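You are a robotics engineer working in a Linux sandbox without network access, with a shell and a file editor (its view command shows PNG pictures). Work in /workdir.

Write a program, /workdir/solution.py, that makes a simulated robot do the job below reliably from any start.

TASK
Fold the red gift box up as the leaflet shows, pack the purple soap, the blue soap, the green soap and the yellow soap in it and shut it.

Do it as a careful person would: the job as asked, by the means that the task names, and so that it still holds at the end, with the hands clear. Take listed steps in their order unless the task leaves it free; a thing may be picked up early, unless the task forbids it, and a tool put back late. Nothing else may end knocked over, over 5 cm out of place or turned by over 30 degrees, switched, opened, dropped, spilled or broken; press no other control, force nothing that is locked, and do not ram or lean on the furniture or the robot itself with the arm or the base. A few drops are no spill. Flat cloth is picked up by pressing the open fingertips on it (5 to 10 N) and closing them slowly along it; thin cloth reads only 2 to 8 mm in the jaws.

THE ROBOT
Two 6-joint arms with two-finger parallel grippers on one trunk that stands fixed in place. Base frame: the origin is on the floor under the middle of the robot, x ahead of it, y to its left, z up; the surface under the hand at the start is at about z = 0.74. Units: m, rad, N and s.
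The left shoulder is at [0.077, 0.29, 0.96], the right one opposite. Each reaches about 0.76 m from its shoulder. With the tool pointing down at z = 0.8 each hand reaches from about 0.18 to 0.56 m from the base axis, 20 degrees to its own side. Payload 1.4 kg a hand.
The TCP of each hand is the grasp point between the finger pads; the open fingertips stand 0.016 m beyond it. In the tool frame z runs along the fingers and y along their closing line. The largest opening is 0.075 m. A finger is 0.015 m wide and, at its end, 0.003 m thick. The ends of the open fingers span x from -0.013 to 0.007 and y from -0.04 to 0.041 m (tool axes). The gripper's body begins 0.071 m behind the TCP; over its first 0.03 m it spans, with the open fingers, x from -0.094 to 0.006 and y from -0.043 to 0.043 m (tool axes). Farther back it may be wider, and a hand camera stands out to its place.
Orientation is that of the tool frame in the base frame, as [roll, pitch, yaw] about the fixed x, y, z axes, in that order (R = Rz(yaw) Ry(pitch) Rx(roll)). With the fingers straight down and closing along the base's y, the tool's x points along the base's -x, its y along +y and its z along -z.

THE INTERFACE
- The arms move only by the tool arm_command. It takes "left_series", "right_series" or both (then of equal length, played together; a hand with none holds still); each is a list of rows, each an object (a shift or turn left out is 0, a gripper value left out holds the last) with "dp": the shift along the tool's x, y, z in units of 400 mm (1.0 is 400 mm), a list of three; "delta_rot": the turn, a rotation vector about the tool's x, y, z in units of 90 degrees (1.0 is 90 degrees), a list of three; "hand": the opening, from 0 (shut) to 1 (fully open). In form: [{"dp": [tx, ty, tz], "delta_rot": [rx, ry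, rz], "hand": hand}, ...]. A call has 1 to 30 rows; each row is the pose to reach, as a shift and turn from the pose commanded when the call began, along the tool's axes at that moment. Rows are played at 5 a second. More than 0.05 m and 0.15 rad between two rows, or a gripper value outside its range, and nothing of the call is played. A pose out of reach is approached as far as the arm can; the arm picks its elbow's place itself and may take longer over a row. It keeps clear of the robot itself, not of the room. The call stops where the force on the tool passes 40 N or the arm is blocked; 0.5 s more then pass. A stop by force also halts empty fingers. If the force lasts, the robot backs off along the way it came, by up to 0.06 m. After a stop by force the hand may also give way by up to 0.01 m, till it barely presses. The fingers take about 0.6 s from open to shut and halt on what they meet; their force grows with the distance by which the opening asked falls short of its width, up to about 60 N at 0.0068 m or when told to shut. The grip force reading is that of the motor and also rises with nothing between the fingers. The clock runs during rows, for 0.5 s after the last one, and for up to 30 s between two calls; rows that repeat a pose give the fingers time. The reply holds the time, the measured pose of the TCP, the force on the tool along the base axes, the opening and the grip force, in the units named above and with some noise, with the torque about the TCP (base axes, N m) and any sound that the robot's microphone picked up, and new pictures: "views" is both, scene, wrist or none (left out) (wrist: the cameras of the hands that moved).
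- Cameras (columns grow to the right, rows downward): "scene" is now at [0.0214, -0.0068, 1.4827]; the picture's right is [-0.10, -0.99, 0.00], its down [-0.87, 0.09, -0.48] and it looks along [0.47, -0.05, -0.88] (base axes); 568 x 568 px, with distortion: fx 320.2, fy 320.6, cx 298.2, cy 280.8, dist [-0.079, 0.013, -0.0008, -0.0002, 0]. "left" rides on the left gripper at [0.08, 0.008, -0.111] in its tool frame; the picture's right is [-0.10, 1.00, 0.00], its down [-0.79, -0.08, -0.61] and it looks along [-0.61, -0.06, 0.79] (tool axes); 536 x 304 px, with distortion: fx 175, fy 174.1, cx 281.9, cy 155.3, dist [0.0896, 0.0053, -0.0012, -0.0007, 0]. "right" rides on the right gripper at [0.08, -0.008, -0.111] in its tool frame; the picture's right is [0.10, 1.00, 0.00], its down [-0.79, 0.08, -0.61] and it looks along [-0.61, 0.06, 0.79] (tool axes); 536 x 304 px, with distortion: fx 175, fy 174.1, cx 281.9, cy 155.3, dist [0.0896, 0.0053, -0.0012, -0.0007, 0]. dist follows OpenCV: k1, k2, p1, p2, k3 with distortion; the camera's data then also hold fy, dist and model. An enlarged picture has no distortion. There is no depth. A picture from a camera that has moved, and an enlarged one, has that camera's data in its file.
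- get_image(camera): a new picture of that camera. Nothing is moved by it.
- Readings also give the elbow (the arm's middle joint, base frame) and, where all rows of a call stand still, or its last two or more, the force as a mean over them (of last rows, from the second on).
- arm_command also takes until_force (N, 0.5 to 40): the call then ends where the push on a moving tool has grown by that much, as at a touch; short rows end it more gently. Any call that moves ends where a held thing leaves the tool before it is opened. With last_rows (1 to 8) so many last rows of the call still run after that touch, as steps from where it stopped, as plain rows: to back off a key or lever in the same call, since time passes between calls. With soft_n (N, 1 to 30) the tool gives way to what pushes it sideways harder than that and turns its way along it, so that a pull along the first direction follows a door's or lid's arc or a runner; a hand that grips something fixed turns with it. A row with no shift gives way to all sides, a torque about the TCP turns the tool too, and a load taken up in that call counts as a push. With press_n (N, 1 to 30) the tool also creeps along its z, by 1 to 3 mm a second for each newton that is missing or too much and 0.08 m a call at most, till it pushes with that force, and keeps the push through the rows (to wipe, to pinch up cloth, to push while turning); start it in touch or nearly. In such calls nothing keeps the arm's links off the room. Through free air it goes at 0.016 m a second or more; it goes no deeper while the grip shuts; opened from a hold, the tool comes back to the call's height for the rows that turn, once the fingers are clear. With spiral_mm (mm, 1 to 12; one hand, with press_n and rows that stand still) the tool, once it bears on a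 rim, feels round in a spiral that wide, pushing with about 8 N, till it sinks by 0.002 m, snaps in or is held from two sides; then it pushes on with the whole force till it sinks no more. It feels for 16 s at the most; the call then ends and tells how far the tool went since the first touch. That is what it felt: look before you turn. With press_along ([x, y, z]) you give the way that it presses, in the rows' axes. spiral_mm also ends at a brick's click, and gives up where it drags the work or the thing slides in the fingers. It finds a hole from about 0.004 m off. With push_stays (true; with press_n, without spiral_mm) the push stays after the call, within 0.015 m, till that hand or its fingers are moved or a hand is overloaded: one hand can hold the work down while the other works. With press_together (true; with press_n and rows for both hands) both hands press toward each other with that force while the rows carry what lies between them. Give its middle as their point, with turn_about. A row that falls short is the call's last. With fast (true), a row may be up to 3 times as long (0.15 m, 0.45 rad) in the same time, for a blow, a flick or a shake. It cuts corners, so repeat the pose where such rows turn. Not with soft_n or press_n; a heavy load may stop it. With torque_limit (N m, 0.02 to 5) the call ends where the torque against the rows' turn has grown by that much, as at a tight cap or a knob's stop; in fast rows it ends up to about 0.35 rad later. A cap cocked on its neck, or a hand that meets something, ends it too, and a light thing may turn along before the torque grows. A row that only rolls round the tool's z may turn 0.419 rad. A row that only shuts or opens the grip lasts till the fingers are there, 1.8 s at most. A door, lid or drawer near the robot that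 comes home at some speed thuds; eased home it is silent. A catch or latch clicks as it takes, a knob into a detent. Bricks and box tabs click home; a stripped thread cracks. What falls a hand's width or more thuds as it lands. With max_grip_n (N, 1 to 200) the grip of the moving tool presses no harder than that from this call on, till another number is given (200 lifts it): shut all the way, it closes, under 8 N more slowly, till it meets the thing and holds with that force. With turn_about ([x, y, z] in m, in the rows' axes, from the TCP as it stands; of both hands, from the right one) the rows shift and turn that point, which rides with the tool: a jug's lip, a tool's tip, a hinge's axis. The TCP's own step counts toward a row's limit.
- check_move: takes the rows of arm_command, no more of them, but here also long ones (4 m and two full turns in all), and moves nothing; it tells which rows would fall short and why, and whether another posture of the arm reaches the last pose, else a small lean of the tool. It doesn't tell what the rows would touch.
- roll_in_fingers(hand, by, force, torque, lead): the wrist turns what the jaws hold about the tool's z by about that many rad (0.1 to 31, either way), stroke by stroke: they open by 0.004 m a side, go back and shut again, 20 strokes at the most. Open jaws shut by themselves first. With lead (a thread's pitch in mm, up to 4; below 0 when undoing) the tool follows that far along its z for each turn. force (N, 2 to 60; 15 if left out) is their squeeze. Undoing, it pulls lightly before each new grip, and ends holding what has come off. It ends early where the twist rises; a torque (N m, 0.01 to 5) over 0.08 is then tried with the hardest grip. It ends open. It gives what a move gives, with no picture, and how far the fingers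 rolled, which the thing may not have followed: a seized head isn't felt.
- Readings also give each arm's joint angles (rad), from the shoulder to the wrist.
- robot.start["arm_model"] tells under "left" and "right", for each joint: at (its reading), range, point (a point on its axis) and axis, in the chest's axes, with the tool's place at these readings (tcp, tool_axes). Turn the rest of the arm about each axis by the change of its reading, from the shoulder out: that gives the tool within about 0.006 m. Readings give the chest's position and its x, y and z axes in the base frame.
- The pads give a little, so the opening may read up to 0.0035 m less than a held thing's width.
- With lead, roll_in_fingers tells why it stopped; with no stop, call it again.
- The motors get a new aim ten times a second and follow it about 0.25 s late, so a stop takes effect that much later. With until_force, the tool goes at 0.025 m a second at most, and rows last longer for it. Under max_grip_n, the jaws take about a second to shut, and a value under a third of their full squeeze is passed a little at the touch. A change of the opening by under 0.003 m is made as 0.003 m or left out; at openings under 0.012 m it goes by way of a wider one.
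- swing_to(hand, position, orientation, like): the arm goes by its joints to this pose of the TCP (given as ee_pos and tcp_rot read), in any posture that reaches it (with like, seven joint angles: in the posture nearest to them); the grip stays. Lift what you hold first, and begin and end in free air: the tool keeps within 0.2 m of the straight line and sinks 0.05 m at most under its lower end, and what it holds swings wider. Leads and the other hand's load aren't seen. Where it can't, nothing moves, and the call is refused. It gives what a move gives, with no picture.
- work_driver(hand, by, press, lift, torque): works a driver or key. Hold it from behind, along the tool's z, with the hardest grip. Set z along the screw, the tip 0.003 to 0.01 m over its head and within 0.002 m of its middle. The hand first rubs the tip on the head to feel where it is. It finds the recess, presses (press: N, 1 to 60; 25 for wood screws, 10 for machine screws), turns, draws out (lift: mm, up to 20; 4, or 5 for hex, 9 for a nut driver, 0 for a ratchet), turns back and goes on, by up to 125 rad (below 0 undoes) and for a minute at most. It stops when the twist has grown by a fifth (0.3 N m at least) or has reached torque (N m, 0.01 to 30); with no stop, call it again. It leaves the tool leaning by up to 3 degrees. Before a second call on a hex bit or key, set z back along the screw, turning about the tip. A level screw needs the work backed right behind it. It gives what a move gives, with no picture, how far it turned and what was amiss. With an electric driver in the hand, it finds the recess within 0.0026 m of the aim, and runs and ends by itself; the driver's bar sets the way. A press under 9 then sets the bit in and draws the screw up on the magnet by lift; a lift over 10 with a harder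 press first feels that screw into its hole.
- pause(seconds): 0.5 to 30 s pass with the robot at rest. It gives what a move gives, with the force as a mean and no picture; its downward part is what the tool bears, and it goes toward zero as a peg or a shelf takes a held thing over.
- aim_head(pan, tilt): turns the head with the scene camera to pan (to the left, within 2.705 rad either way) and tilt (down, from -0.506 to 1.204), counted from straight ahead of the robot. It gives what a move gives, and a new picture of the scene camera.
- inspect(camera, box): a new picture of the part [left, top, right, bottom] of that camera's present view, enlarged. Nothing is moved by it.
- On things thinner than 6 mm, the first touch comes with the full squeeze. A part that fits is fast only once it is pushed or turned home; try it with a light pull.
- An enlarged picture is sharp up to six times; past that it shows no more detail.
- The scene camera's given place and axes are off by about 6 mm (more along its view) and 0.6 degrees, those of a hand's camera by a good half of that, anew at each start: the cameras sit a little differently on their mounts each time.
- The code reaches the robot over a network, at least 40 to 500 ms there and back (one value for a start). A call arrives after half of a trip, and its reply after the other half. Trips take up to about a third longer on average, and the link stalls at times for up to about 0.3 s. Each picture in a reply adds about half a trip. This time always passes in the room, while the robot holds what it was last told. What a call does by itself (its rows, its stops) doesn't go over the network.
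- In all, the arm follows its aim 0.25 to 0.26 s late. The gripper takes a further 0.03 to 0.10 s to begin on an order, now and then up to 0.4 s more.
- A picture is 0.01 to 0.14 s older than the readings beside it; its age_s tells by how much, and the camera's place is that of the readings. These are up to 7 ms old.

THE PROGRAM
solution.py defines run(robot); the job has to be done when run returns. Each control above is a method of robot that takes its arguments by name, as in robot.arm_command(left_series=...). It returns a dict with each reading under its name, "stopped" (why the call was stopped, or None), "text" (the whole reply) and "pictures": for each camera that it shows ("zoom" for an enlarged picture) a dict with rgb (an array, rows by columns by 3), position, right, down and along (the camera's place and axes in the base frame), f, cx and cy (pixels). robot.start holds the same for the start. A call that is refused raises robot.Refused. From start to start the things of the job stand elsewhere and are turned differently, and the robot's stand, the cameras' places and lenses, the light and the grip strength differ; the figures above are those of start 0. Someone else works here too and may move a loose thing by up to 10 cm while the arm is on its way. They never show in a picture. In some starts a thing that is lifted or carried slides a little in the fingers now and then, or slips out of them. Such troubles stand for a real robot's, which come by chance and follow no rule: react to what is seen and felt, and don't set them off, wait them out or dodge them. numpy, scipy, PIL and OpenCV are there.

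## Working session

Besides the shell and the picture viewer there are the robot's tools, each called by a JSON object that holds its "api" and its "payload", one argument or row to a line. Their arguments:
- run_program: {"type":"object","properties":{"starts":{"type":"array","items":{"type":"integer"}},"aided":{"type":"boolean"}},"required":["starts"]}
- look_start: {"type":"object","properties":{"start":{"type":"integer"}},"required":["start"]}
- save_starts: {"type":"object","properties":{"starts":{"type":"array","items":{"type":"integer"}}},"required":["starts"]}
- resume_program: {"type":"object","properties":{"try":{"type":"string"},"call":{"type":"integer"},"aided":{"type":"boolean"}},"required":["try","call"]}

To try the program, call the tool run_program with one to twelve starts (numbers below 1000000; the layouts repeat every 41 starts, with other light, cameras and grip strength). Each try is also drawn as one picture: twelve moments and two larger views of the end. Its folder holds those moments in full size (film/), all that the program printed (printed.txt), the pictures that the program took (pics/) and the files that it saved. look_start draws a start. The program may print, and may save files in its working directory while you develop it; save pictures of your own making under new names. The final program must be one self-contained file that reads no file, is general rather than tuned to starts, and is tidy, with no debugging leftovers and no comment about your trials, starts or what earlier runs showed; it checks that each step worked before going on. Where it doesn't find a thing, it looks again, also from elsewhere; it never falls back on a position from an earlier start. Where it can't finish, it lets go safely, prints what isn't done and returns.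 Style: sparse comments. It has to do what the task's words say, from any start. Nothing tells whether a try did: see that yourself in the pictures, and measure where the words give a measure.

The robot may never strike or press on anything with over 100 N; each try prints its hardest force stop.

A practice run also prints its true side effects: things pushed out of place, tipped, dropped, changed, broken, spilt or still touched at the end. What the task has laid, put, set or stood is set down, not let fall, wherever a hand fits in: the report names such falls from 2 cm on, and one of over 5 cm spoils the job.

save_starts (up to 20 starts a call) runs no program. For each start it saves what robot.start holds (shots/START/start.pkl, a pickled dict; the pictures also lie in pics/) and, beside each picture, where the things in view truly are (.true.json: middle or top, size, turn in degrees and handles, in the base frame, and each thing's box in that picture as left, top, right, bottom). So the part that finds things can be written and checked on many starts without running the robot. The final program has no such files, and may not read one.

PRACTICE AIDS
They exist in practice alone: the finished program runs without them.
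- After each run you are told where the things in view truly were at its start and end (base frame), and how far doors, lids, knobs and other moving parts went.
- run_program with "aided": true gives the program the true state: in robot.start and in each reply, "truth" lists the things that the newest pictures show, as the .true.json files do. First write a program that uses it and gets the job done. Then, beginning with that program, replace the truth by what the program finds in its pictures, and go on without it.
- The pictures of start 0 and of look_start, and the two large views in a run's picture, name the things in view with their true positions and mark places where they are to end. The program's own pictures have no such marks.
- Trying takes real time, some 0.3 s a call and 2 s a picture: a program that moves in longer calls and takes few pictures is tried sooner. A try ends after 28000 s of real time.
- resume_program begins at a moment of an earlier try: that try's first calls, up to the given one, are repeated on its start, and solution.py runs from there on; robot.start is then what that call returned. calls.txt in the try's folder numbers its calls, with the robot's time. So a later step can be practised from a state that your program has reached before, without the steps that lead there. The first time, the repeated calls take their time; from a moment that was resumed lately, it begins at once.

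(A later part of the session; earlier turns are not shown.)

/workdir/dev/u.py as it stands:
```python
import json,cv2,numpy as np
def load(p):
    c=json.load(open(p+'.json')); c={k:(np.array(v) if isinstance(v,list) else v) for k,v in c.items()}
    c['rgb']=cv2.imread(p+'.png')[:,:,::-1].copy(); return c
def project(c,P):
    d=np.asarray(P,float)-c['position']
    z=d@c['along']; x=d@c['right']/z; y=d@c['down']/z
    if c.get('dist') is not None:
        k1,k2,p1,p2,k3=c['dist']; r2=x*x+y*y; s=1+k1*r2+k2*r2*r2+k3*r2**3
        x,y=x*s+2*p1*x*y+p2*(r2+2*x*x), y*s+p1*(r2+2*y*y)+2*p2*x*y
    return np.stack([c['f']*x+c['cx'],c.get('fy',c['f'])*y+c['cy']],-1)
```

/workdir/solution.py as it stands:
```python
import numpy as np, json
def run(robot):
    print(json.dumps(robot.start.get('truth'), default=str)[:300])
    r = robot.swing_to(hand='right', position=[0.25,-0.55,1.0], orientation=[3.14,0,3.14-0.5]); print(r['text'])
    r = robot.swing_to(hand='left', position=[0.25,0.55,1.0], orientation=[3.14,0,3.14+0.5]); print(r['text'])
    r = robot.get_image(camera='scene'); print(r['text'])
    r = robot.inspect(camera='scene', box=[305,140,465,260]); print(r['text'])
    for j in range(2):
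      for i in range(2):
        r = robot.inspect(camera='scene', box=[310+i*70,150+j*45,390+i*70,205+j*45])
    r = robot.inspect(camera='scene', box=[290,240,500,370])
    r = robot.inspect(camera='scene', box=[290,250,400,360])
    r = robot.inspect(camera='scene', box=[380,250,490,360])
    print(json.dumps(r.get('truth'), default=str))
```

View /workdir/pics/m.png

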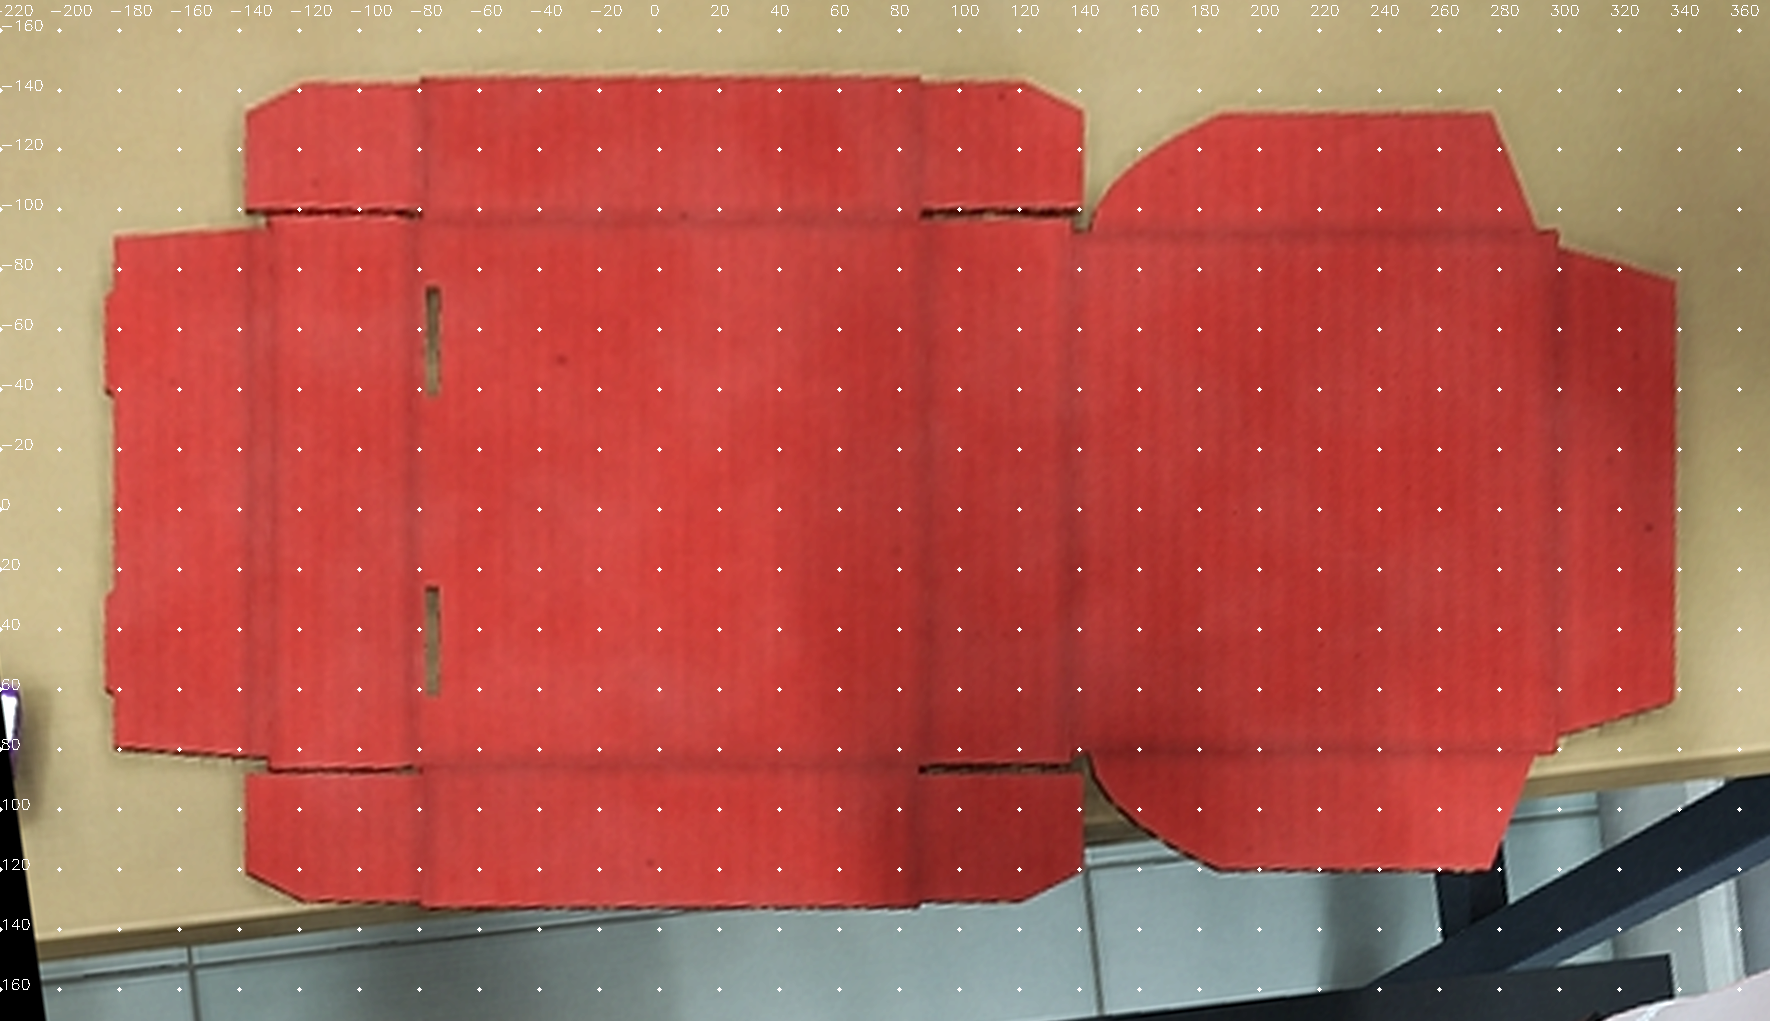

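```bash
cd /workdir
cat > dev/lib0.py <<'EOF'
import numpy as np, json
from scipy.spatial.transform import Rotation as Rot
np.set_printoptions(precision=4, suppress=True, linewidth=200)
def rpy(v): return Rot.from_euler('xyz', v).as_matrix()
def rv(v): return Rot.from_rotvec(v).as_matrix()
def lg(R): return Rot.from_matrix(R).as_rotvec()
def unit(v): v=np.asarray(v,float); return v/np.linalg.norm(v)
def axes(z,x):
    z=unit(z); x=np.asarray(x,float); x=unit(x-z*(x@z)); return np.c_[x,np.cross(z,x),z]
class Bot:
    def __init__(s,robot):
        s.r=robot; s.last=robot.start; s.cmd={h:s.read(h) for h in ('left','right')}; s.log=[]; s.n=0
    def read(s,h): return np.array(s.last[h+'_ee_pos']), rpy(s.last[h+'_tcp_rot'])
    def call(s,name,**k):
        r=getattr(s.r,name)(**k); s.n+=1
        if 'left_ee_pos' in r: s.last=r
        s.log.append({'n':s.n,'name':name,**{a:b for a,b in r.items() if a not in('pictures','text')}})
        return r
    def rows(s,h,path,hand=None):
        p0,R0=s.cmd[h]; out=[]
        for p,R in path:
            row={'dp':(R0.T@(p-p0)/0.4).tolist(),'delta_rot':(lg(R0.T@R)/(np.pi/2)).tolist()}
            if hand is not None: row['hand']=hand
            out.append(row)
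        return out
    def line(s,h,p,R=None,step=0.04,rs=0.13,hold=0):
        p0,R0=s.cmd[h]; R=R0 if R is None else R; p=np.asarray(p,float); w=lg(R0.T@R)
        n=max(1,int(np.ceil(max(np.linalg.norm(p-p0)/step,np.linalg.norm(w)/rs))))
        return [(p0+(p-p0)*t,R0@rv(w*t)) for t in np.arange(1,n+1)/n]+[(p,R)]*hold
    def play(s,h,path,hand=None,**k):
        for i in range(0,len(path),30):
            part=path[i:i+30]
            r=s.call('arm_command',**{h+'_series':s.rows(h,part,hand)},**k)
            s.cmd[h]=part[-1]
            if r['stopped']:
                s.cmd[h]=s.read(h); break
        return r
    def go(s,h,p,R=None,hand=None,step=0.04,hold=0,**k): return s.play(h,s.line(h,p,R,step,hold=hold),hand,**k)
    def swing(s,h,p,R):
        r=s.call('swing_to',hand=h,position=list(map(float,p)),orientation=Rot.from_matrix(R).as_euler('xyz').tolist()); s.cmd[h]=(np.array(p,float),R); return r
    def show(s,h,tag=''):
        p,R=s.read(h); pc,Rc=s.cmd[h]; r=s.last
        print(s.n,tag,h[0],'p',p,'err',np.round((p-pc)*1000,1),np.round(np.degrees(lg(R@Rc.T)),1),'F',r[h+'_force'],'o',r[h+'_opening'],r['stopped'] or '')
    def save(s): json.dump(s.log,open('log.json','w'),default=lambda o:o.tolist())
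def extra(r): 
    return ' | '.join(l for l in r['text'].split('\n') if not l.startswith(('left_','right_','chest','head pan','clock')))
EOF
cat > dev/e1.py <<'EOF'
def run(robot):
    b=Bot(robot); h='right'
    D=axes([0,0,-1],[-1,0,0])
    r=b.go(h,[0.36,-0.195,0.85],D,hand=0,views='wrist'); b.show(h); print(extra(r))
    r=b.call('pause',seconds=2); b.show(h)
    r=b.go(h,[0.36,-0.195,0.80],D,views='wrist'); b.show(h)
    r=b.go(h,[0.36,-0.195,0.74],D,step=0.004,until_force=4,views='both'); b.show(h); print(extra(r))
    r=b.call('pause',seconds=1); b.show(h)
    p=b.cmd[h][0]
    for dz in (-0.002,-0.004,-0.008,-0.012,0,0.005,0.02):
        r=b.go(h,p+[0,0,dz],hold=2); b.show(h,dz)
    r=b.call('check_move',right_series=b.rows(h,[(np.array([0.9,-0.2,0.8]),D)])); print(r['text'], r.keys())
    for d in ([0.05,0,0],[0.055,0,0],[0.05,0,0],[0.045,0,0],[0,0.05,0],[0,0.055,0],[0,0.05,0],[0,0.045,0]):
        r=b.go(h,p+[0,0,0.04]+d,views='wrist'); b.show(h,d)
    for z,x in (([0.5,0,-0.86],[-1,0,0]),([0,0.5,-0.86],[-1,0,0]),([0,-0.5,-0.86],[-1,0,0]),([0,0,-1],[0,1,0]),([0,0,-1],[0,-1,0])):
        r=b.go(h,p+[0,0,0.06],axes(z,x),views='wrist'); b.show(h,z); print(r['right_joint angles'])
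    b.swing('right',[0.33,-0.1,0.95],axes([0,1,-0.3],[0,0,-1]))
    b.swing('left',[0.25,0.3,0.95],axes([0,0,-1],[-0.3,1,0]))
    b.call('inspect',camera='scene',box=[260,130,460,330])
    b.swing('right',[0.33,-0.1,0.95],axes([0,1,-0.3],[-1,0,0]))
    b.call('inspect',camera='scene',box=[260,130,460,330])
    b.save()
EOF
cat dev/lib0.py dev/e1.py > solution.py
```

```text
(no output)
```

{"api": "run_program", "payload": {
  "starts": [19],
  "aided": true
}}

```text
start 19: the program ran to its end; ended at 41 s after 31 calls; force stops 0; side effects: none; picture: runs/006_start19/film.png
truly, at the start (base frame, m): red gift box middle [0.381, -0.195, 0.741], turned 174.0 degrees; soap middle [0.319, 0.068, 0.75], turned 77.0 degrees; red gift box inside top [0.381, -0.197, 0.743], turned 174.0 degrees; soap middle [0.372, 0.214, 0.75], turned 25.0 degrees; soap middle [0.427, 0.116, 0.75], turned -137.0 degrees; soap middle [0.588, 0.078, 0.75], turned -52.0 degrees; red gift box right side middle [0.266, -0.182, 0.741], turned to 0.0 degrees (shut 90.0, open 0.0); red gift box right front ear middle [0.278, -0.071, 0.741], turned to -0.0 degrees (shut 90.0, open 0.0); red gift box front wall middle [0.393, -0.085, 0.741], turned to -0.0 degrees (shut 90.0, open 0.0); red gift box wall top middle [0.396, -0.058, 0.741], turned to -0.0 degrees (shut 90.0, open 0.0); red gift box inner wall middle [0.399, -0.031, 0.741], turned to 0.0 degrees (shut 90.0, open 0.0); red gift box right back ear middle [0.254, -0.292, 0.741], turned to 0.0 degrees (shut 90.0, open 0.0); red gift box back wall middle [0.369, -0.305, 0.741], turned to -0.0 degrees (shut 90.0, open 0.0); red gift box left side middle [0.496, -0.208, 0.741], turned to 0.0 degrees (shut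 90.0, open 0.0); red gift box left front ear middle [0.508, -0.096, 0.741], turned to -0.0 degrees (shut 90.0, open 0.0); red gift box left back ear middle [0.484, -0.317, 0.741], turned to 0.0 degrees (shut 90.0, open 0.0)
truly, at the end (base frame, m): red gift box middle [0.38, -0.195, 0.741], turned 174.0 degrees; soap middle [0.319, 0.068, 0.75], turned 77.0 degrees; red gift box inside top [0.38, -0.197, 0.743], turned 174.0 degrees; soap middle [0.372, 0.214, 0.75], turned 25.0 degrees; soap middle [0.427, 0.116, 0.75], turned -137.0 degrees; soap middle [0.588, 0.078, 0.75], turned -52.0 degrees; red gift box right front ear middle [0.278, -0.071, 0.742], turned to 0.0 degrees (shut 90.0, open 0.0); red gift box front wall middle [0.392, -0.085, 0.742], turned to 0.0 degrees (shut 90.0, open 0.0); red gift box wall top middle [0.395, -0.058, 0.742], turned to -0.0 degrees (shut 90.0, open 0.0); red gift box right side middle [0.265, -0.183, 0.742], turned to 0.1 degrees (shut 90.0, open 0.0); red gift box inner wall middle [0.398, -0.031, 0.742], turned to -0.0 degrees (shut 90.0, open 0.0); red gift box left front ear middle [0.507, -0.096, 0.742], turned to -0.0 degrees (shut 90.0, open 0.0); red gift box right back ear middle [0.254, -0.292, 0.742], turned to 0.0 degrees (shut 90.0, open 0.0); red gift box left side middle [0.495, -0.208, 0.742], turned to 0.0 degrees (shut 90.0, open 0.0); red gift box back wall middle [0.368, -0.305, 0.742], turned to 0.0 degrees (shut 90.0, open 0.0); red gift box left back ear middle [0.483, -0.317, 0.742], turned to 0.0 degrees (shut 90.0, open 0.0)
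truly, parts that move: red gift box right side turns from 90 (shut) to 0 (open) degrees: 0 at the start, 0 to 0.1 on the way, 0.1 at the end; red gift box right front ear turns from 90 (shut) to 0 (open) degrees: -0 at the start, -0 to -0 on the way, 0 at the end; red gift box front wall turns from 90 (shut) to 0 (open) degrees: -0 at the start, -0 to -0 on the way, 0 at the end; red gift box wall top turns from 90 (shut) to 0 (open) degrees: -0 at the start, -0 to -0 on the way, -0 at the end; red gift box inner wall turns from 90 (shut) to 0 (open) degrees: 0 at the start, 0 to 0 on the way, -0 at the end; red gift box right back ear turns from 90 (shut) to 0 (open) degrees: 0 at the start, 0 to 0 on the way, 0 at the end; red gift box back wall turns from 90 (shut) to 0 (open) degrees: -0 at the start, -0 to 0.1 on the way, 0 at the end; red gift box left side turns from 90 (shut) to 0 (open) degrees: 0 at the start, 0 to 0 on the way, 0 at the end
0.3  3.1] [-0.1  0.1  0. ] F [-0.8, -0.2, 8.7] o 0.0 
8 -0.008 r p [ 0.3596 -0.1956  0.7569] err [-0.8 -0.4  6.6] [-0.1  0.3  0. ] F [1.0, -1.0, 17.2] o 0.0 
9 -0.012 r p [ 0.3594 -0.1957  0.7565] err [-1.  -0.5 10.2] [-0.   0.6 -0. ] F [1.0, -0.8, 25.6] o 0.0 
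10 0 r p [ 0.3591 -0.1959  0.7586] err [-1.3 -0.7  0.3] [ 0.2  0.  -0. ] F [2.5, -0.3, -0.7] o 0.0 
11 0.005 r p [ 0.36   -0.196   0.7628] err [-0.4 -0.8 -0.5] [ 0.3 -0.1 -0.1] F [0.0, 0.4, -1.1] o 0.0 
12 0.02 r p [ 0.3597 -0.1952  0.7782] err [-0.7  0.  -0.1] [ 0.3 -0.1  0.1] F [-0.1, -0.7, -1.6] o 0.0 
right hand would fall short: row 1 (row 1: the arm can't take that pose from this posture; short by 0.362 m and 0.0 rad; no clear posture reaches the last pose from here) dict_keys(['stopped', 'text', 'right hand would fall short', 'truth', 'pictures'])
14 [0.05, 0, 0] r p [ 0.4103 -0.1938  0.7992] err [-0.1  1.4  0.9] [ 0.3 -0.2 -0.2] F [-3.7, -0.7, 0.2] o 0.0 
15 [0.055, 0, 0] r p [ 0.4156 -0.1943  0.7998] err [0.2 0.9 1.5] [ 0.3 -0.2 -0.2] F [-2.7, -0.8, 1.9] o 0.0 
16 [0.05, 0, 0] r p [ 0.4102 -0.1954  0.7977] err [-0.2 -0.2 -0.6] [ 0.2  0.1 -0.2] F [3.1, 0.5, -0.1] o 0.0 
17 [0.045, 0, 0] r p [ 0.4046 -0.1951  0.7979] err [-0.8  0.1 -0.4] [ 0.2  0.1 -0. ] F [3.0, -0.6, -0.9] o 0.0 
18 [0, 0.05, 0] r p [ 0.3612 -0.1459  0.7961] err [ 0.8 -0.7 -2.2] [ 0.3 -0.1  0.1] F [2.7, 0.9, -0.1] o 0.0 
19 [0, 0.055, 0] r p [ 0.3606 -0.1406  0.7977] err [ 0.2 -0.4 -0.6] [ 0.4 -0.2  0.1] F [-1.0, 0.1, -0.2] o 0.0 
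20 [0, 0.05, 0] r p [ 0.3595 -0.1445  0.7974] err [-0.9  0.7 -0.9] [ 0.3  0.  -0.1] F [2.6, 1.5, -0.4] o 0.0 
21 [0, 0.045, 0] r p [ 0.3589 -0.1501  0.7973] err [-1.5  0.1 -1. ] [ 0.3  0.1 -0.2] F [1.4, 1.3, -0.9] o 0.0 
22 [0.5, 0, -0.86] r p [ 0.3582 -0.1949  0.8181] err [-2.2  0.3 -0.2] [ 0.5 -0.  -0.1] F [2.0, 1.5, -1.2] o 0.0 
[0.389, 0.129, 0.0, 2.436, 0.08, 1.758, 0.347]
23 [0, 0.5, -0.86] r p [ 0.3595 -0.1953  0.8185] err [-0.9 -0.1  0.2] [ 0.1 -0.1 -0.1] F [-4.2, -0.2, 1.5] o 0.0 
[0.059, 0.487, 0.0, 1.997, 0.62, 1.044, 0.07]
24 [0, -0.5, -0.86] r p [ 0.3601 -0.1946  0.8192] err [-0.3  0.6  0.9] [0.3 0.  0.2] F [-4.0, -1.4, 0.4] o 0.0 
[0.501, 0.712, 0.0, 1.616, 1.08, 2.025, 0.56]
25 [0, 0, -1] r p [ 0.3594 -0.1957  0.8186] err [-1.  -0.5  0.3] [-0.1 -0.1  0.2] F [2.3, 1.3, -1.3] o 0.0 
[0.201, 0.323, 0.0, 2.133, 0.684, 1.573, 1.766]
26 [0, 0, -1] r p [ 0.3594 -0.1959  0.8181] err [-1.  -0.7 -0.2] [  0.1  -0.  164.6] F [2.9, 0.0, -0.5] o 0.0 
[0.211, 0.29, 0.0, 2.182, 0.672, 1.569, 2.051]
```

```bash
cd /workdir; d=$(ls -d runs/* | tail -1); ls $d $d/pics | grep -v json; cat $d/printed.txt
```

```text
runs/006_start19:
calls.txt
film
film.png
pics
printed.txt
solution.py

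runs/006_start19/pics:
000_left.png
000_right.png
000_scene.png
001_right.png
003_right.png
004_right.png
004_scene.png
015_right.png
017_right.png
018_right.png
019_right.png
020_right.png
021_right.png
022_right.png
024_right.png
025_right.png
026_right.png
027_right.png
029_right.png
030_right.png
034_zoom.png
036_zoom.png
1  r p [ 0.3603 -0.1947  0.8519] err [0.3 0.3 1.9] [-0.1  0.2 -0. ] F [0.0, -0.5, 1.8] o 0.0 
right joints allow a turn about the tool's z of: [1.745, -2.443]
2  r p [ 0.3602 -0.1948  0.8518] err [0.2 0.2 1.8] [-0.1  0.2 -0.1] F [0.1, 0.3, 1.2] o 0.0 
3  r p [ 0.3603 -0.1949  0.8011] err [0.3 0.1 1.1] [-0.1  0.2 -0.1] F [-3.0, -0.7, 0.1] o 0.0 
4  r p [ 0.3604 -0.1952  0.7583] err [0. 0. 0.] [0. 0. 0.] F [0.3, 0.2, 1.8] o 0.0 stopped in row 13 (right hand): the force on the tool changed by as much as was asked; the commanded pose now lies on the row's line, as far along as the tool got
right joints allow a turn about the tool's z of: [1.745, -2.443] | stopped in row 13 (right hand): the force on the tool changed by as much as was asked; the commanded pose now lies on the row's line, as far along as the tool got
5  r p [ 0.3604 -0.1952  0.7583] err [0. 0. 0.] [0. 0. 0.] F [-0.1, 0.3, 0.9] o 0.0 
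6 -0.002 r p [ 0.3603 -0.1955  0.758 ] err [-0.1 -0.3  1.7] [-0.   0.1 -0. ] F [-1.7, 0.1, 4.8] o 0.0 
7 -0.004 r p [ 0.36   -0.1955  0.7574] err [-0.4 -0.3  3.1] [-0.1  0.1  0. ] F [-0.8, -0.2, 8.7] o 0.0 
8 -0.008 r p [ 0.3596 -0.1956  0.7569] err [-0.8 -0.4  6.6] [-0.1  0.3  0. ] F [1.0, -1.0, 17.2] o 0.0 
9 -0.012 r p [ 0.3594 -0.1957  0.7565] err [-1.  -0.5 10.2] [-0.   0.6 -0. ] F [1.0, -0.8, 25.6] o 0.0 
10 0 r p [ 0.3591 -0.1959  0.7586] err [-1.3 -0.7  0.3] [ 0.2  0.  -0. ] F [2.5, -0.3, -0.7] o 0.0 
11 0.005 r p [ 0.36   -0.196   0.7628] err [-0.4 -0.8 -0.5] [ 0.3 -0.1 -0.1] F [0.0, 0.4, -1.1] o 0.0 
12 0.02 r p [ 0.3597 -0.1952  0.7782] err [-0.7  0.  -0.1] [ 0.3 -0.1  0.1] F [-0.1, -0.7, -1.6] o 0.0 
right hand would fall short: row 1 (row 1: the arm can't take that pose from this posture; short by 0.362 m and 0.0 rad; no clear posture reaches the last pose from here) dict_keys(['stopped', 'text', 'right hand would fall short', 'truth', 'pictures'])
14 [0.05, 0, 0] r p [ 0.4103 -0.1938  0.7992] err [-0.1  1.4  0.9] [ 0.3 -0.2 -0.2] F [-3.7, -0.7, 0.2] o 0.0 
15 [0.055, 0, 0] r p [ 0.4156 -0.1943  0.7998] err [0.2 0.9 1.5] [ 0.3 -0.2 -0.2] F [-2.7, -0.8, 1.9] o 0.0 
16 [0.05, 0, 0] r p [ 0.4102 -0.1954  0.7977] err [-0.2 -0.2 -0.6] [ 0.2  0.1 -0.2] F [3.1, 0.5, -0.1] o 0.0 
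17 [0.045, 0, 0] r p [ 0.4046 -0.1951  0.7979] err [-0.8  0.1 -0.4] [ 0.2  0.1 -0. ] F [3.0, -0.6, -0.9] o 0.0 
18 [0, 0.05, 0] r p [ 0.3612 -0.1459  0.7961] err [ 0.8 -0.7 -2.2] [ 0.3 -0.1  0.1] F [2.7, 0.9, -0.1] o 0.0 
19 [0, 0.055, 0] r p [ 0.3606 -0.1406  0.7977] err [ 0.2 -0.4 -0.6] [ 0.4 -0.2  0.1] F [-1.0, 0.1, -0.2] o 0.0 
20 [0, 0.05, 0] r p [ 0.3595 -0.1445  0.7974] err [-0.9  0.7 -0.9] [ 0.3  0.  -0.1] F [2.6, 1.5, -0.4] o 0.0 
21 [0, 0.045, 0] r p [ 0.3589 -0.1501  0.7973] err [-1.5  0.1 -1. ] [ 0.3  0.1 -0.2] F [1.4, 1.3, -0.9] o 0.0 
22 [0.5, 0, -0.86] r p [ 0.3582 -0.1949  0.8181] err [-2.2  0.3 -0.2] [ 0.5 -0.  -0.1] F [2.0, 1.5, -1.2] o 0.0 
[0.389, 0.129, 0.0, 2.436, 0.08, 1.758, 0.347]
23 [0, 0.5, -0.86] r p [ 0.3595 -0.1953  0.8185] err [-0.9 -0.1  0.2] [ 0.1 -0.1 -0.1] F [-4.2, -0.2, 1.5] o 0.0 
[0.059, 0.487, 0.0, 1.997, 0.62, 1.044, 0.07]
24 [0, -0.5, -0.86] r p [ 0.3601 -0.1946  0.8192] err [-0.3  0.6  0.9] [0.3 0.  0.2] F [-4.0, -1.4, 0.4] o 0.0 
[0.501, 0.712, 0.0, 1.616, 1.08, 2.025, 0.56]
25 [0, 0, -1] r p [ 0.3594 -0.1957  0.8186] err [-1.  -0.5  0.3] [-0.1 -0.1  0.2] F [2.3, 1.3, -1.3] o 0.0 
[0.201, 0.323, 0.0, 2.133, 0.684, 1.573, 1.766]
26 [0, 0, -1] r p [ 0.3594 -0.1959  0.8181] err [-1.  -0.7 -0.2] [  0.1  -0.  164.6] F [2.9, 0.0, -0.5] o 0.0 
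[0.211, 0.29, 0.0, 2.182, 0.672, 1.569, 2.051]
```

```bash
cd /workdir; cat > dev/mont.py <<'EOF'
import sys,cv2,numpy as np
# usage: mont.py cols width files...
cols=int(sys.argv[1]); w=int(sys.argv[2]); ims=[]
for f in sys.argv[3:]:
    im=cv2.imread(f); im=cv2.resize(im,(w,int(im.shape[0]*w/im.shape[1])),interpolation=cv2.INTER_AREA if w<im.shape[1] else cv2.INTER_CUBIC)
    g=np.percentile(im,97); im=(255*np.clip(im/max(g,60),0,1)**0.75).astype(np.uint8)
    cv2.putText(im,f.split('/')[-1][:-4],(3,14),0,0.5,(0,255,255),1); ims.append(im)
rows=[]
for i in range(0,len(ims),cols):
    r=ims[i:i+cols]; h=max(x.shape[0] for x in r)
    r=[np.pad(x,((0,h-x.shape[0]),(0,0),(0,0))) for x in r]+[np.zeros((h,w,3),np.uint8)]*(cols-len(r))
    rows.append(np.hstack(r))
cv2.imwrite('/workdir/pics/m.png',np.vstack(rows))
EOF
cd runs/006_start19/pics; cat ../calls.txt | tail -22 | tr '\n' ';'; python3 /workdir/dev/mont.py 2 700 034_zoom.png 036_zoom.png 001_right.png 004_right.png 025_right.png 029_right.png
```

```text
10 15.8 s arm_command;11 17.0 s arm_command;12 18.2 s arm_command;13 18.3 s check_move;14 19.3 s arm_command;15 20.1 s arm_command;16 20.9 s arm_command;17 21.9 s arm_command;18 22.9 s arm_command;19 23.8 s arm_command;20 24.6 s arm_command;21 25.4 s arm_command;22 27.0 s arm_command;23 28.9 s arm_command;24 31.3 s arm_command;25 34.5 s arm_command;26 35.8 s arm_command;27 37.7 s swing_to;28 39.0 s swing_to;29 39.1 s inspect;30 40.4 s swing_to;31 40.5 s inspect;
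```

View /workdir/pics/m.png

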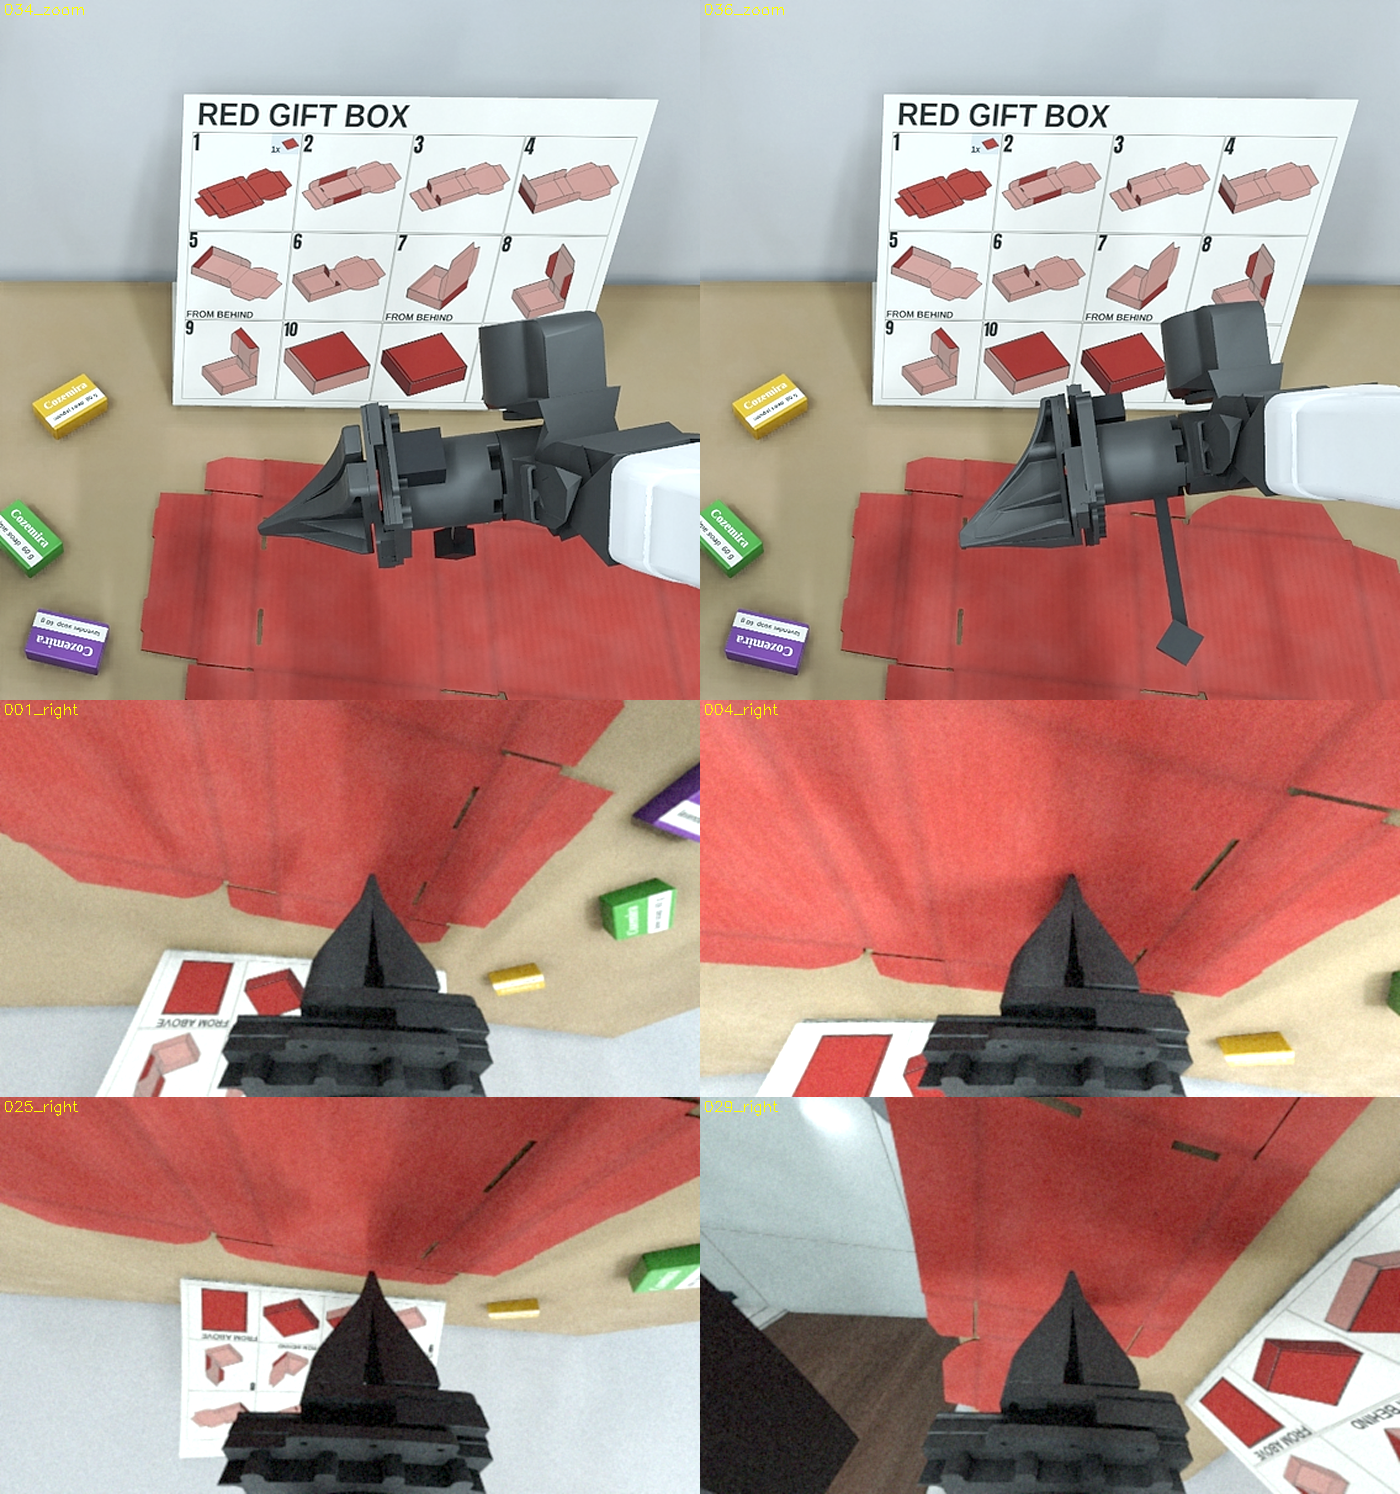

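```bash
cd /workdir
cat >> dev/lib0.py <<'EOF'
TIP=np.array([-0.003,0,0.016])
def things(b):
    r=b.call('get_image',camera='scene'); return {t['name'][13:] or 'box':t for t in r['truth'] if t['name'].startswith('red')}
def angles(b,tag=''):
    T=things(b); print('  ',b.n,tag,{k:v['now'] for k,v in T.items() if abs(v.get('now',0))>0.5},[T['box'][k] for k in('centre','yaw','tilt')] if 'box' in T else '')
    return T
def frame(c,yaw):
    R=rv([0,0,np.radians(yaw)]); c=np.array([c[0],c[1],0.74])
    return (lambda x,y,z: c+R@np.array([x,y,z])/1000),R
def tip(b,h,p,R=None,**k):
    R=b.cmd[h][1] if R is None else R
    return b.go(h,np.asarray(p)-R@TIP,R,**k)
def tips(b,h,ps,R=None,**k):
    R=b.cmd[h][1] if R is None else R
    return b.play(h,[(np.asarray(p)-R@TIP,R) for p in ps],**k)
EOF
cat > dev/e2.py <<'EOF'
def run(robot):
    b=Bot(robot); B,RB=frame([0.381,-0.195],173.7)
    RL=axes([0.3,-0.55,-0.8],[-1,0.6,0])
    RR=axes([0,0,-1],RB[:,0])
    tip(b,'right',B(-150,20,150),RR,hand=0)
    tip(b,'left',B(20,-60,100),RL,hand=0); b.show('left')
    tip(b,'left',B(20,-60,25)); tip(b,'left',B(20,-60,-10),step=0.004,until_force=5); b.show('left')
    b.go('left',b.cmd['left'][0]+[0,0,-0.004],hold=2); b.show('left')
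    h='right'
    tip(b,h,B(-160,20,25)); b.show(h)
    tip(b,h,B(-160,20,-10),step=0.004,until_force=5,views='wrist'); b.show(h)
    b.go(h,b.cmd[h][0]+[0,0,0.0005],hold=1)
    b.go(h,b.cmd[h][0]+RB[:,0]*0.03,step=0.003,until_force=6,views='wrist'); b.show(h); angles(b)
    p=b.cmd[h][0].copy()
    for a in (5,10,20,30,45,60,75,90):
        t=np.radians(a); r=0.048
        b.go(h,p+RB[:,0]*(0.002+r*(1-np.cos(t)))+[0,0,r*np.sin(t)*(1 if a<40 else 0.7)],step=0.004,views='wrist'); b.show(h,a); angles(b)
    b.go(h,b.cmd[h][0]-RB[:,0]*0.05,step=0.01); angles(b,'let go')
    b.call('pause',seconds=5); angles(b,'5s')
    b.save()
EOF
cat dev/lib0.py dev/e2.py > solution.py
```

```text
(no output)
```

{"api": "run_program", "payload": {
  "starts": [19],
  "aided": true
}}

```text
start 19: the program ran to its end; ended at 31 s after 30 calls; force stops 0; side effects: none; picture: runs/007_start19/film.png
truly, at the start (base frame, m): red gift box middle [0.381, -0.195, 0.741], turned 174.0 degrees; soap middle [0.319, 0.068, 0.75], turned 77.0 degrees; red gift box inside top [0.381, -0.197, 0.743], turned 174.0 degrees; soap middle [0.372, 0.214, 0.75], turned 25.0 degrees; soap middle [0.427, 0.116, 0.75], turned -137.0 degrees; soap middle [0.588, 0.078, 0.75], turned -52.0 degrees; red gift box right side middle [0.266, -0.182, 0.741], turned to 0.0 degrees (shut 90.0, open 0.0); red gift box right front ear middle [0.278, -0.071, 0.741], turned to -0.0 degrees (shut 90.0, open 0.0); red gift box front wall middle [0.393, -0.085, 0.741], turned to -0.0 degrees (shut 90.0, open 0.0); red gift box wall top middle [0.396, -0.058, 0.741], turned to -0.0 degrees (shut 90.0, open 0.0); red gift box inner wall middle [0.399, -0.031, 0.741], turned to 0.0 degrees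 (shut 90.0, open 0.0); red gift box right back ear middle [0.254, -0.292, 0.741], turned to 0.0 degrees (shut 90.0, open 0.0); red gift box back wall middle [0.369, -0.305, 0.741], turned to -0.0 degrees (shut 90.0, open 0.0); red gift box left side middle [0.496, -0.208, 0.741], turned to 0.0 degrees (shut 90.0, open 0.0); red gift box left front ear middle [0.508, -0.096, 0.741], turned to -0.0 degrees (shut 90.0, open 0.0); red gift box left back ear middle [0.484, -0.317, 0.741], turned to 0.0 degrees (shut 90.0, open 0.0)
truly, at the end (base frame, m): red gift box middle [0.382, -0.198, 0.742], turned 174.0 degrees; soap middle [0.319, 0.068, 0.75], turned 77.0 degrees; red gift box inside top [0.382, -0.199, 0.743], turned 174.0 degrees; soap middle [0.372, 0.214, 0.75], turned 25.0 degrees; soap middle [0.427, 0.116, 0.75], turned -137.0 degrees; soap middle [0.588, 0.078, 0.75], turned -52.0 degrees; red gift box front wall middle [0.394, -0.088, 0.742], turned to 0.0 degrees (shut 90.0, open 0.0); red gift box wall top middle [0.398, -0.06, 0.742], turned to -0.0 degrees (shut 90.0, open 0.0); red gift box left side middle [0.497, -0.211, 0.742], turned to 0.0 degrees (shut 90.0, open 0.0); red gift box inner wall middle [0.401, -0.034, 0.742], turned to -0.0 degrees (shut 90.0, open 0.0); red gift box right front ear middle [0.28, -0.073, 0.742], turned to 0.0 degrees (shut 90.0, open 0.0); red gift box right side middle [0.267, -0.185, 0.742], turned to 0.0 degrees (shut 90.0, open 0.0); red gift box left back ear middle [0.484, -0.32, 0.742], turned to -0.0 degrees (shut 90.0, open 0.0); red gift box left front ear middle [0.509, -0.099, 0.742], turned to 0.0 degrees (shut 90.0, open 0.0); gift box leaflet middle [0.686, -0.243, 0.875], turned -91.0 degrees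; red gift box back wall middle [0.369, -0.308, 0.742], turned to -0.0 degrees (shut 90.0, open 0.0)
truly, parts that move: red gift box right side turns from 90 (shut) to 0 (open) degrees: 0 at the start, 0 to 0 on the way, 0 at the end; red gift box right front ear turns from 90 (shut) to 0 (open) degrees: -0 at the start, -0 to -0 on the way, 0 at the end; red gift box front wall turns from 90 (shut) to 0 (open) degrees: -0 at the start, -0 to -0 on the way, 0 at the end; red gift box wall top turns from 90 (shut) to 0 (open) degrees: -0 at the start, -0 to -0 on the way, -0 at the end; red gift box inner wall turns from 90 (shut) to 0 (open) degrees: 0 at the start, 0 to 0 on the way, -0 at the end; red gift box right back ear turns from 90 (shut) to 0 (open) degrees: 0 at the start, 0 to 0 on the way, -0 at the end; red gift box back wall turns from 90 (shut) to 0 (open) degrees: -0 at the start, -0 to -0 on the way, -0 at the end; red gift box left side turns from 90 (shut) to 0 (open) degrees: 0 at the start, 0 to 0 on the way, 0 at the end
2  l p [ 0.3599 -0.1215  0.8512] err [-0.6  2.2  0.1] [0.  0.2 0.5] F [-4.2, 5.0, 0.3] o 0.0 
4  l p [ 0.3625 -0.1244  0.7743] err [0. 0. 0.] [0. 0. 0.] F [2.2, -1.3, 0.0] o 0.0 stopped in row 3 (left hand): the force on the tool changed by as much as was asked; the commanded pose now lies on the row's line, as far along as the tool got
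5  l p [ 0.3626 -0.125   0.7734] err [ 0.1 -0.6  3.1] [-0.  -0.1 -0.4] F [0.2, 0.8, 4.1] o 0.0 
6  r p [ 0.5085 -0.2229  0.7866] err [-26.4   9.2   5.6] [-0.2  0.5  0.4] F [-6.0, -1.6, 0.6] o 0.0 
7  r p [ 0.5092 -0.2234  0.7841] err [0. 0. 0.] [0. 0. 0.] F [-0.3, 0.0, -0.5] o 0.0 stopped in row 2 (right hand): the force on the tool changed by as much as was asked; the commanded pose now lies on the row's line, as far along as the tool got
9  r p [ 0.5097 -0.2242  0.7857] err [0. 0. 0.] [0. 0. 0.] F [5.5, -0.1, -1.7] o 0.0 stopped in row 2 (right hand): the force on the tool changed by as much as was asked; the commanded pose now lies on the row's line, as far along as the tool got
   10  {} [[0.382, -0.198, 0.742], 174.0, 0]
11 5 r p [ 0.5072 -0.2238  0.7903] err [-0.3  0.2  0.4] [0. 0. 0.] F [8.7, 1.3, -1.6] o 0.0 
   12  {} [[0.382, -0.198, 0.742], 174.0, 0]
13 10 r p [ 0.5074 -0.2238  0.7932] err [ 0.4  0.1 -0.8] [0.  0.1 0.1] F [3.7, 0.2, -0.6] o 0.0 
   14  {} [[0.382, -0.198, 0.742], 174.0, 0]
15 20 r p [ 0.5054 -0.2231  0.8011] err [ 0.6  0.6 -1. ] [ 0.  -0.   0.2] F [3.2, 0.1, -0.9] o 0.0 
   16  {} [[0.382, -0.198, 0.742], 174.0, 0]
17 30 r p [ 0.5012 -0.2235  0.8082] err [-0.1 -0.2 -1.5] [0.  0.1 0.2] F [-0.4, -1.4, -1.3] o 0.0 
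   18  {} [[0.382, -0.198, 0.742], 174.0, 0]
19 45 r p [ 0.4935 -0.2221  0.8089] err [-0.2  0.3 -0.6] [0.  0.1 0.2] F [5.8, 1.0, -1.0] o 0.0 
   20  {} [[0.382, -0.198, 0.742], 174.0, 0]
21 60 r p [ 0.4836 -0.2217  0.8136] err [-0.3 -0.4 -1.2] [0.  0.2 0.1] F [4.7, 0.4, -0.3] o 0.0 
   22  {} [[0.382, -0.198, 0.742], 174.0, 0]
23 75 r p [ 0.4717 -0.2208  0.8177] err [-0.7 -0.7 -0.5] [0.  0.2 0.1] F [4.3, -0.1, -0.3] o 0.0 
   24  {} [[0.382, -0.198, 0.742], 174.0, 0]
25 90 r p [ 0.4592 -0.2188  0.8183] err [-0.8 -0.1 -1. ] [0.  0.2 0.2] F [5.3, 0.7, -1.6] o 0.0 
   26  {} [[0.382, -0.198, 0.742], 174.0, 0]
   28 let go {} [[0.382, -0.198, 0.742], 174.0, 0]
   30 5s {} [[0.382, -0.198, 0.742], 174.0, 0]
```

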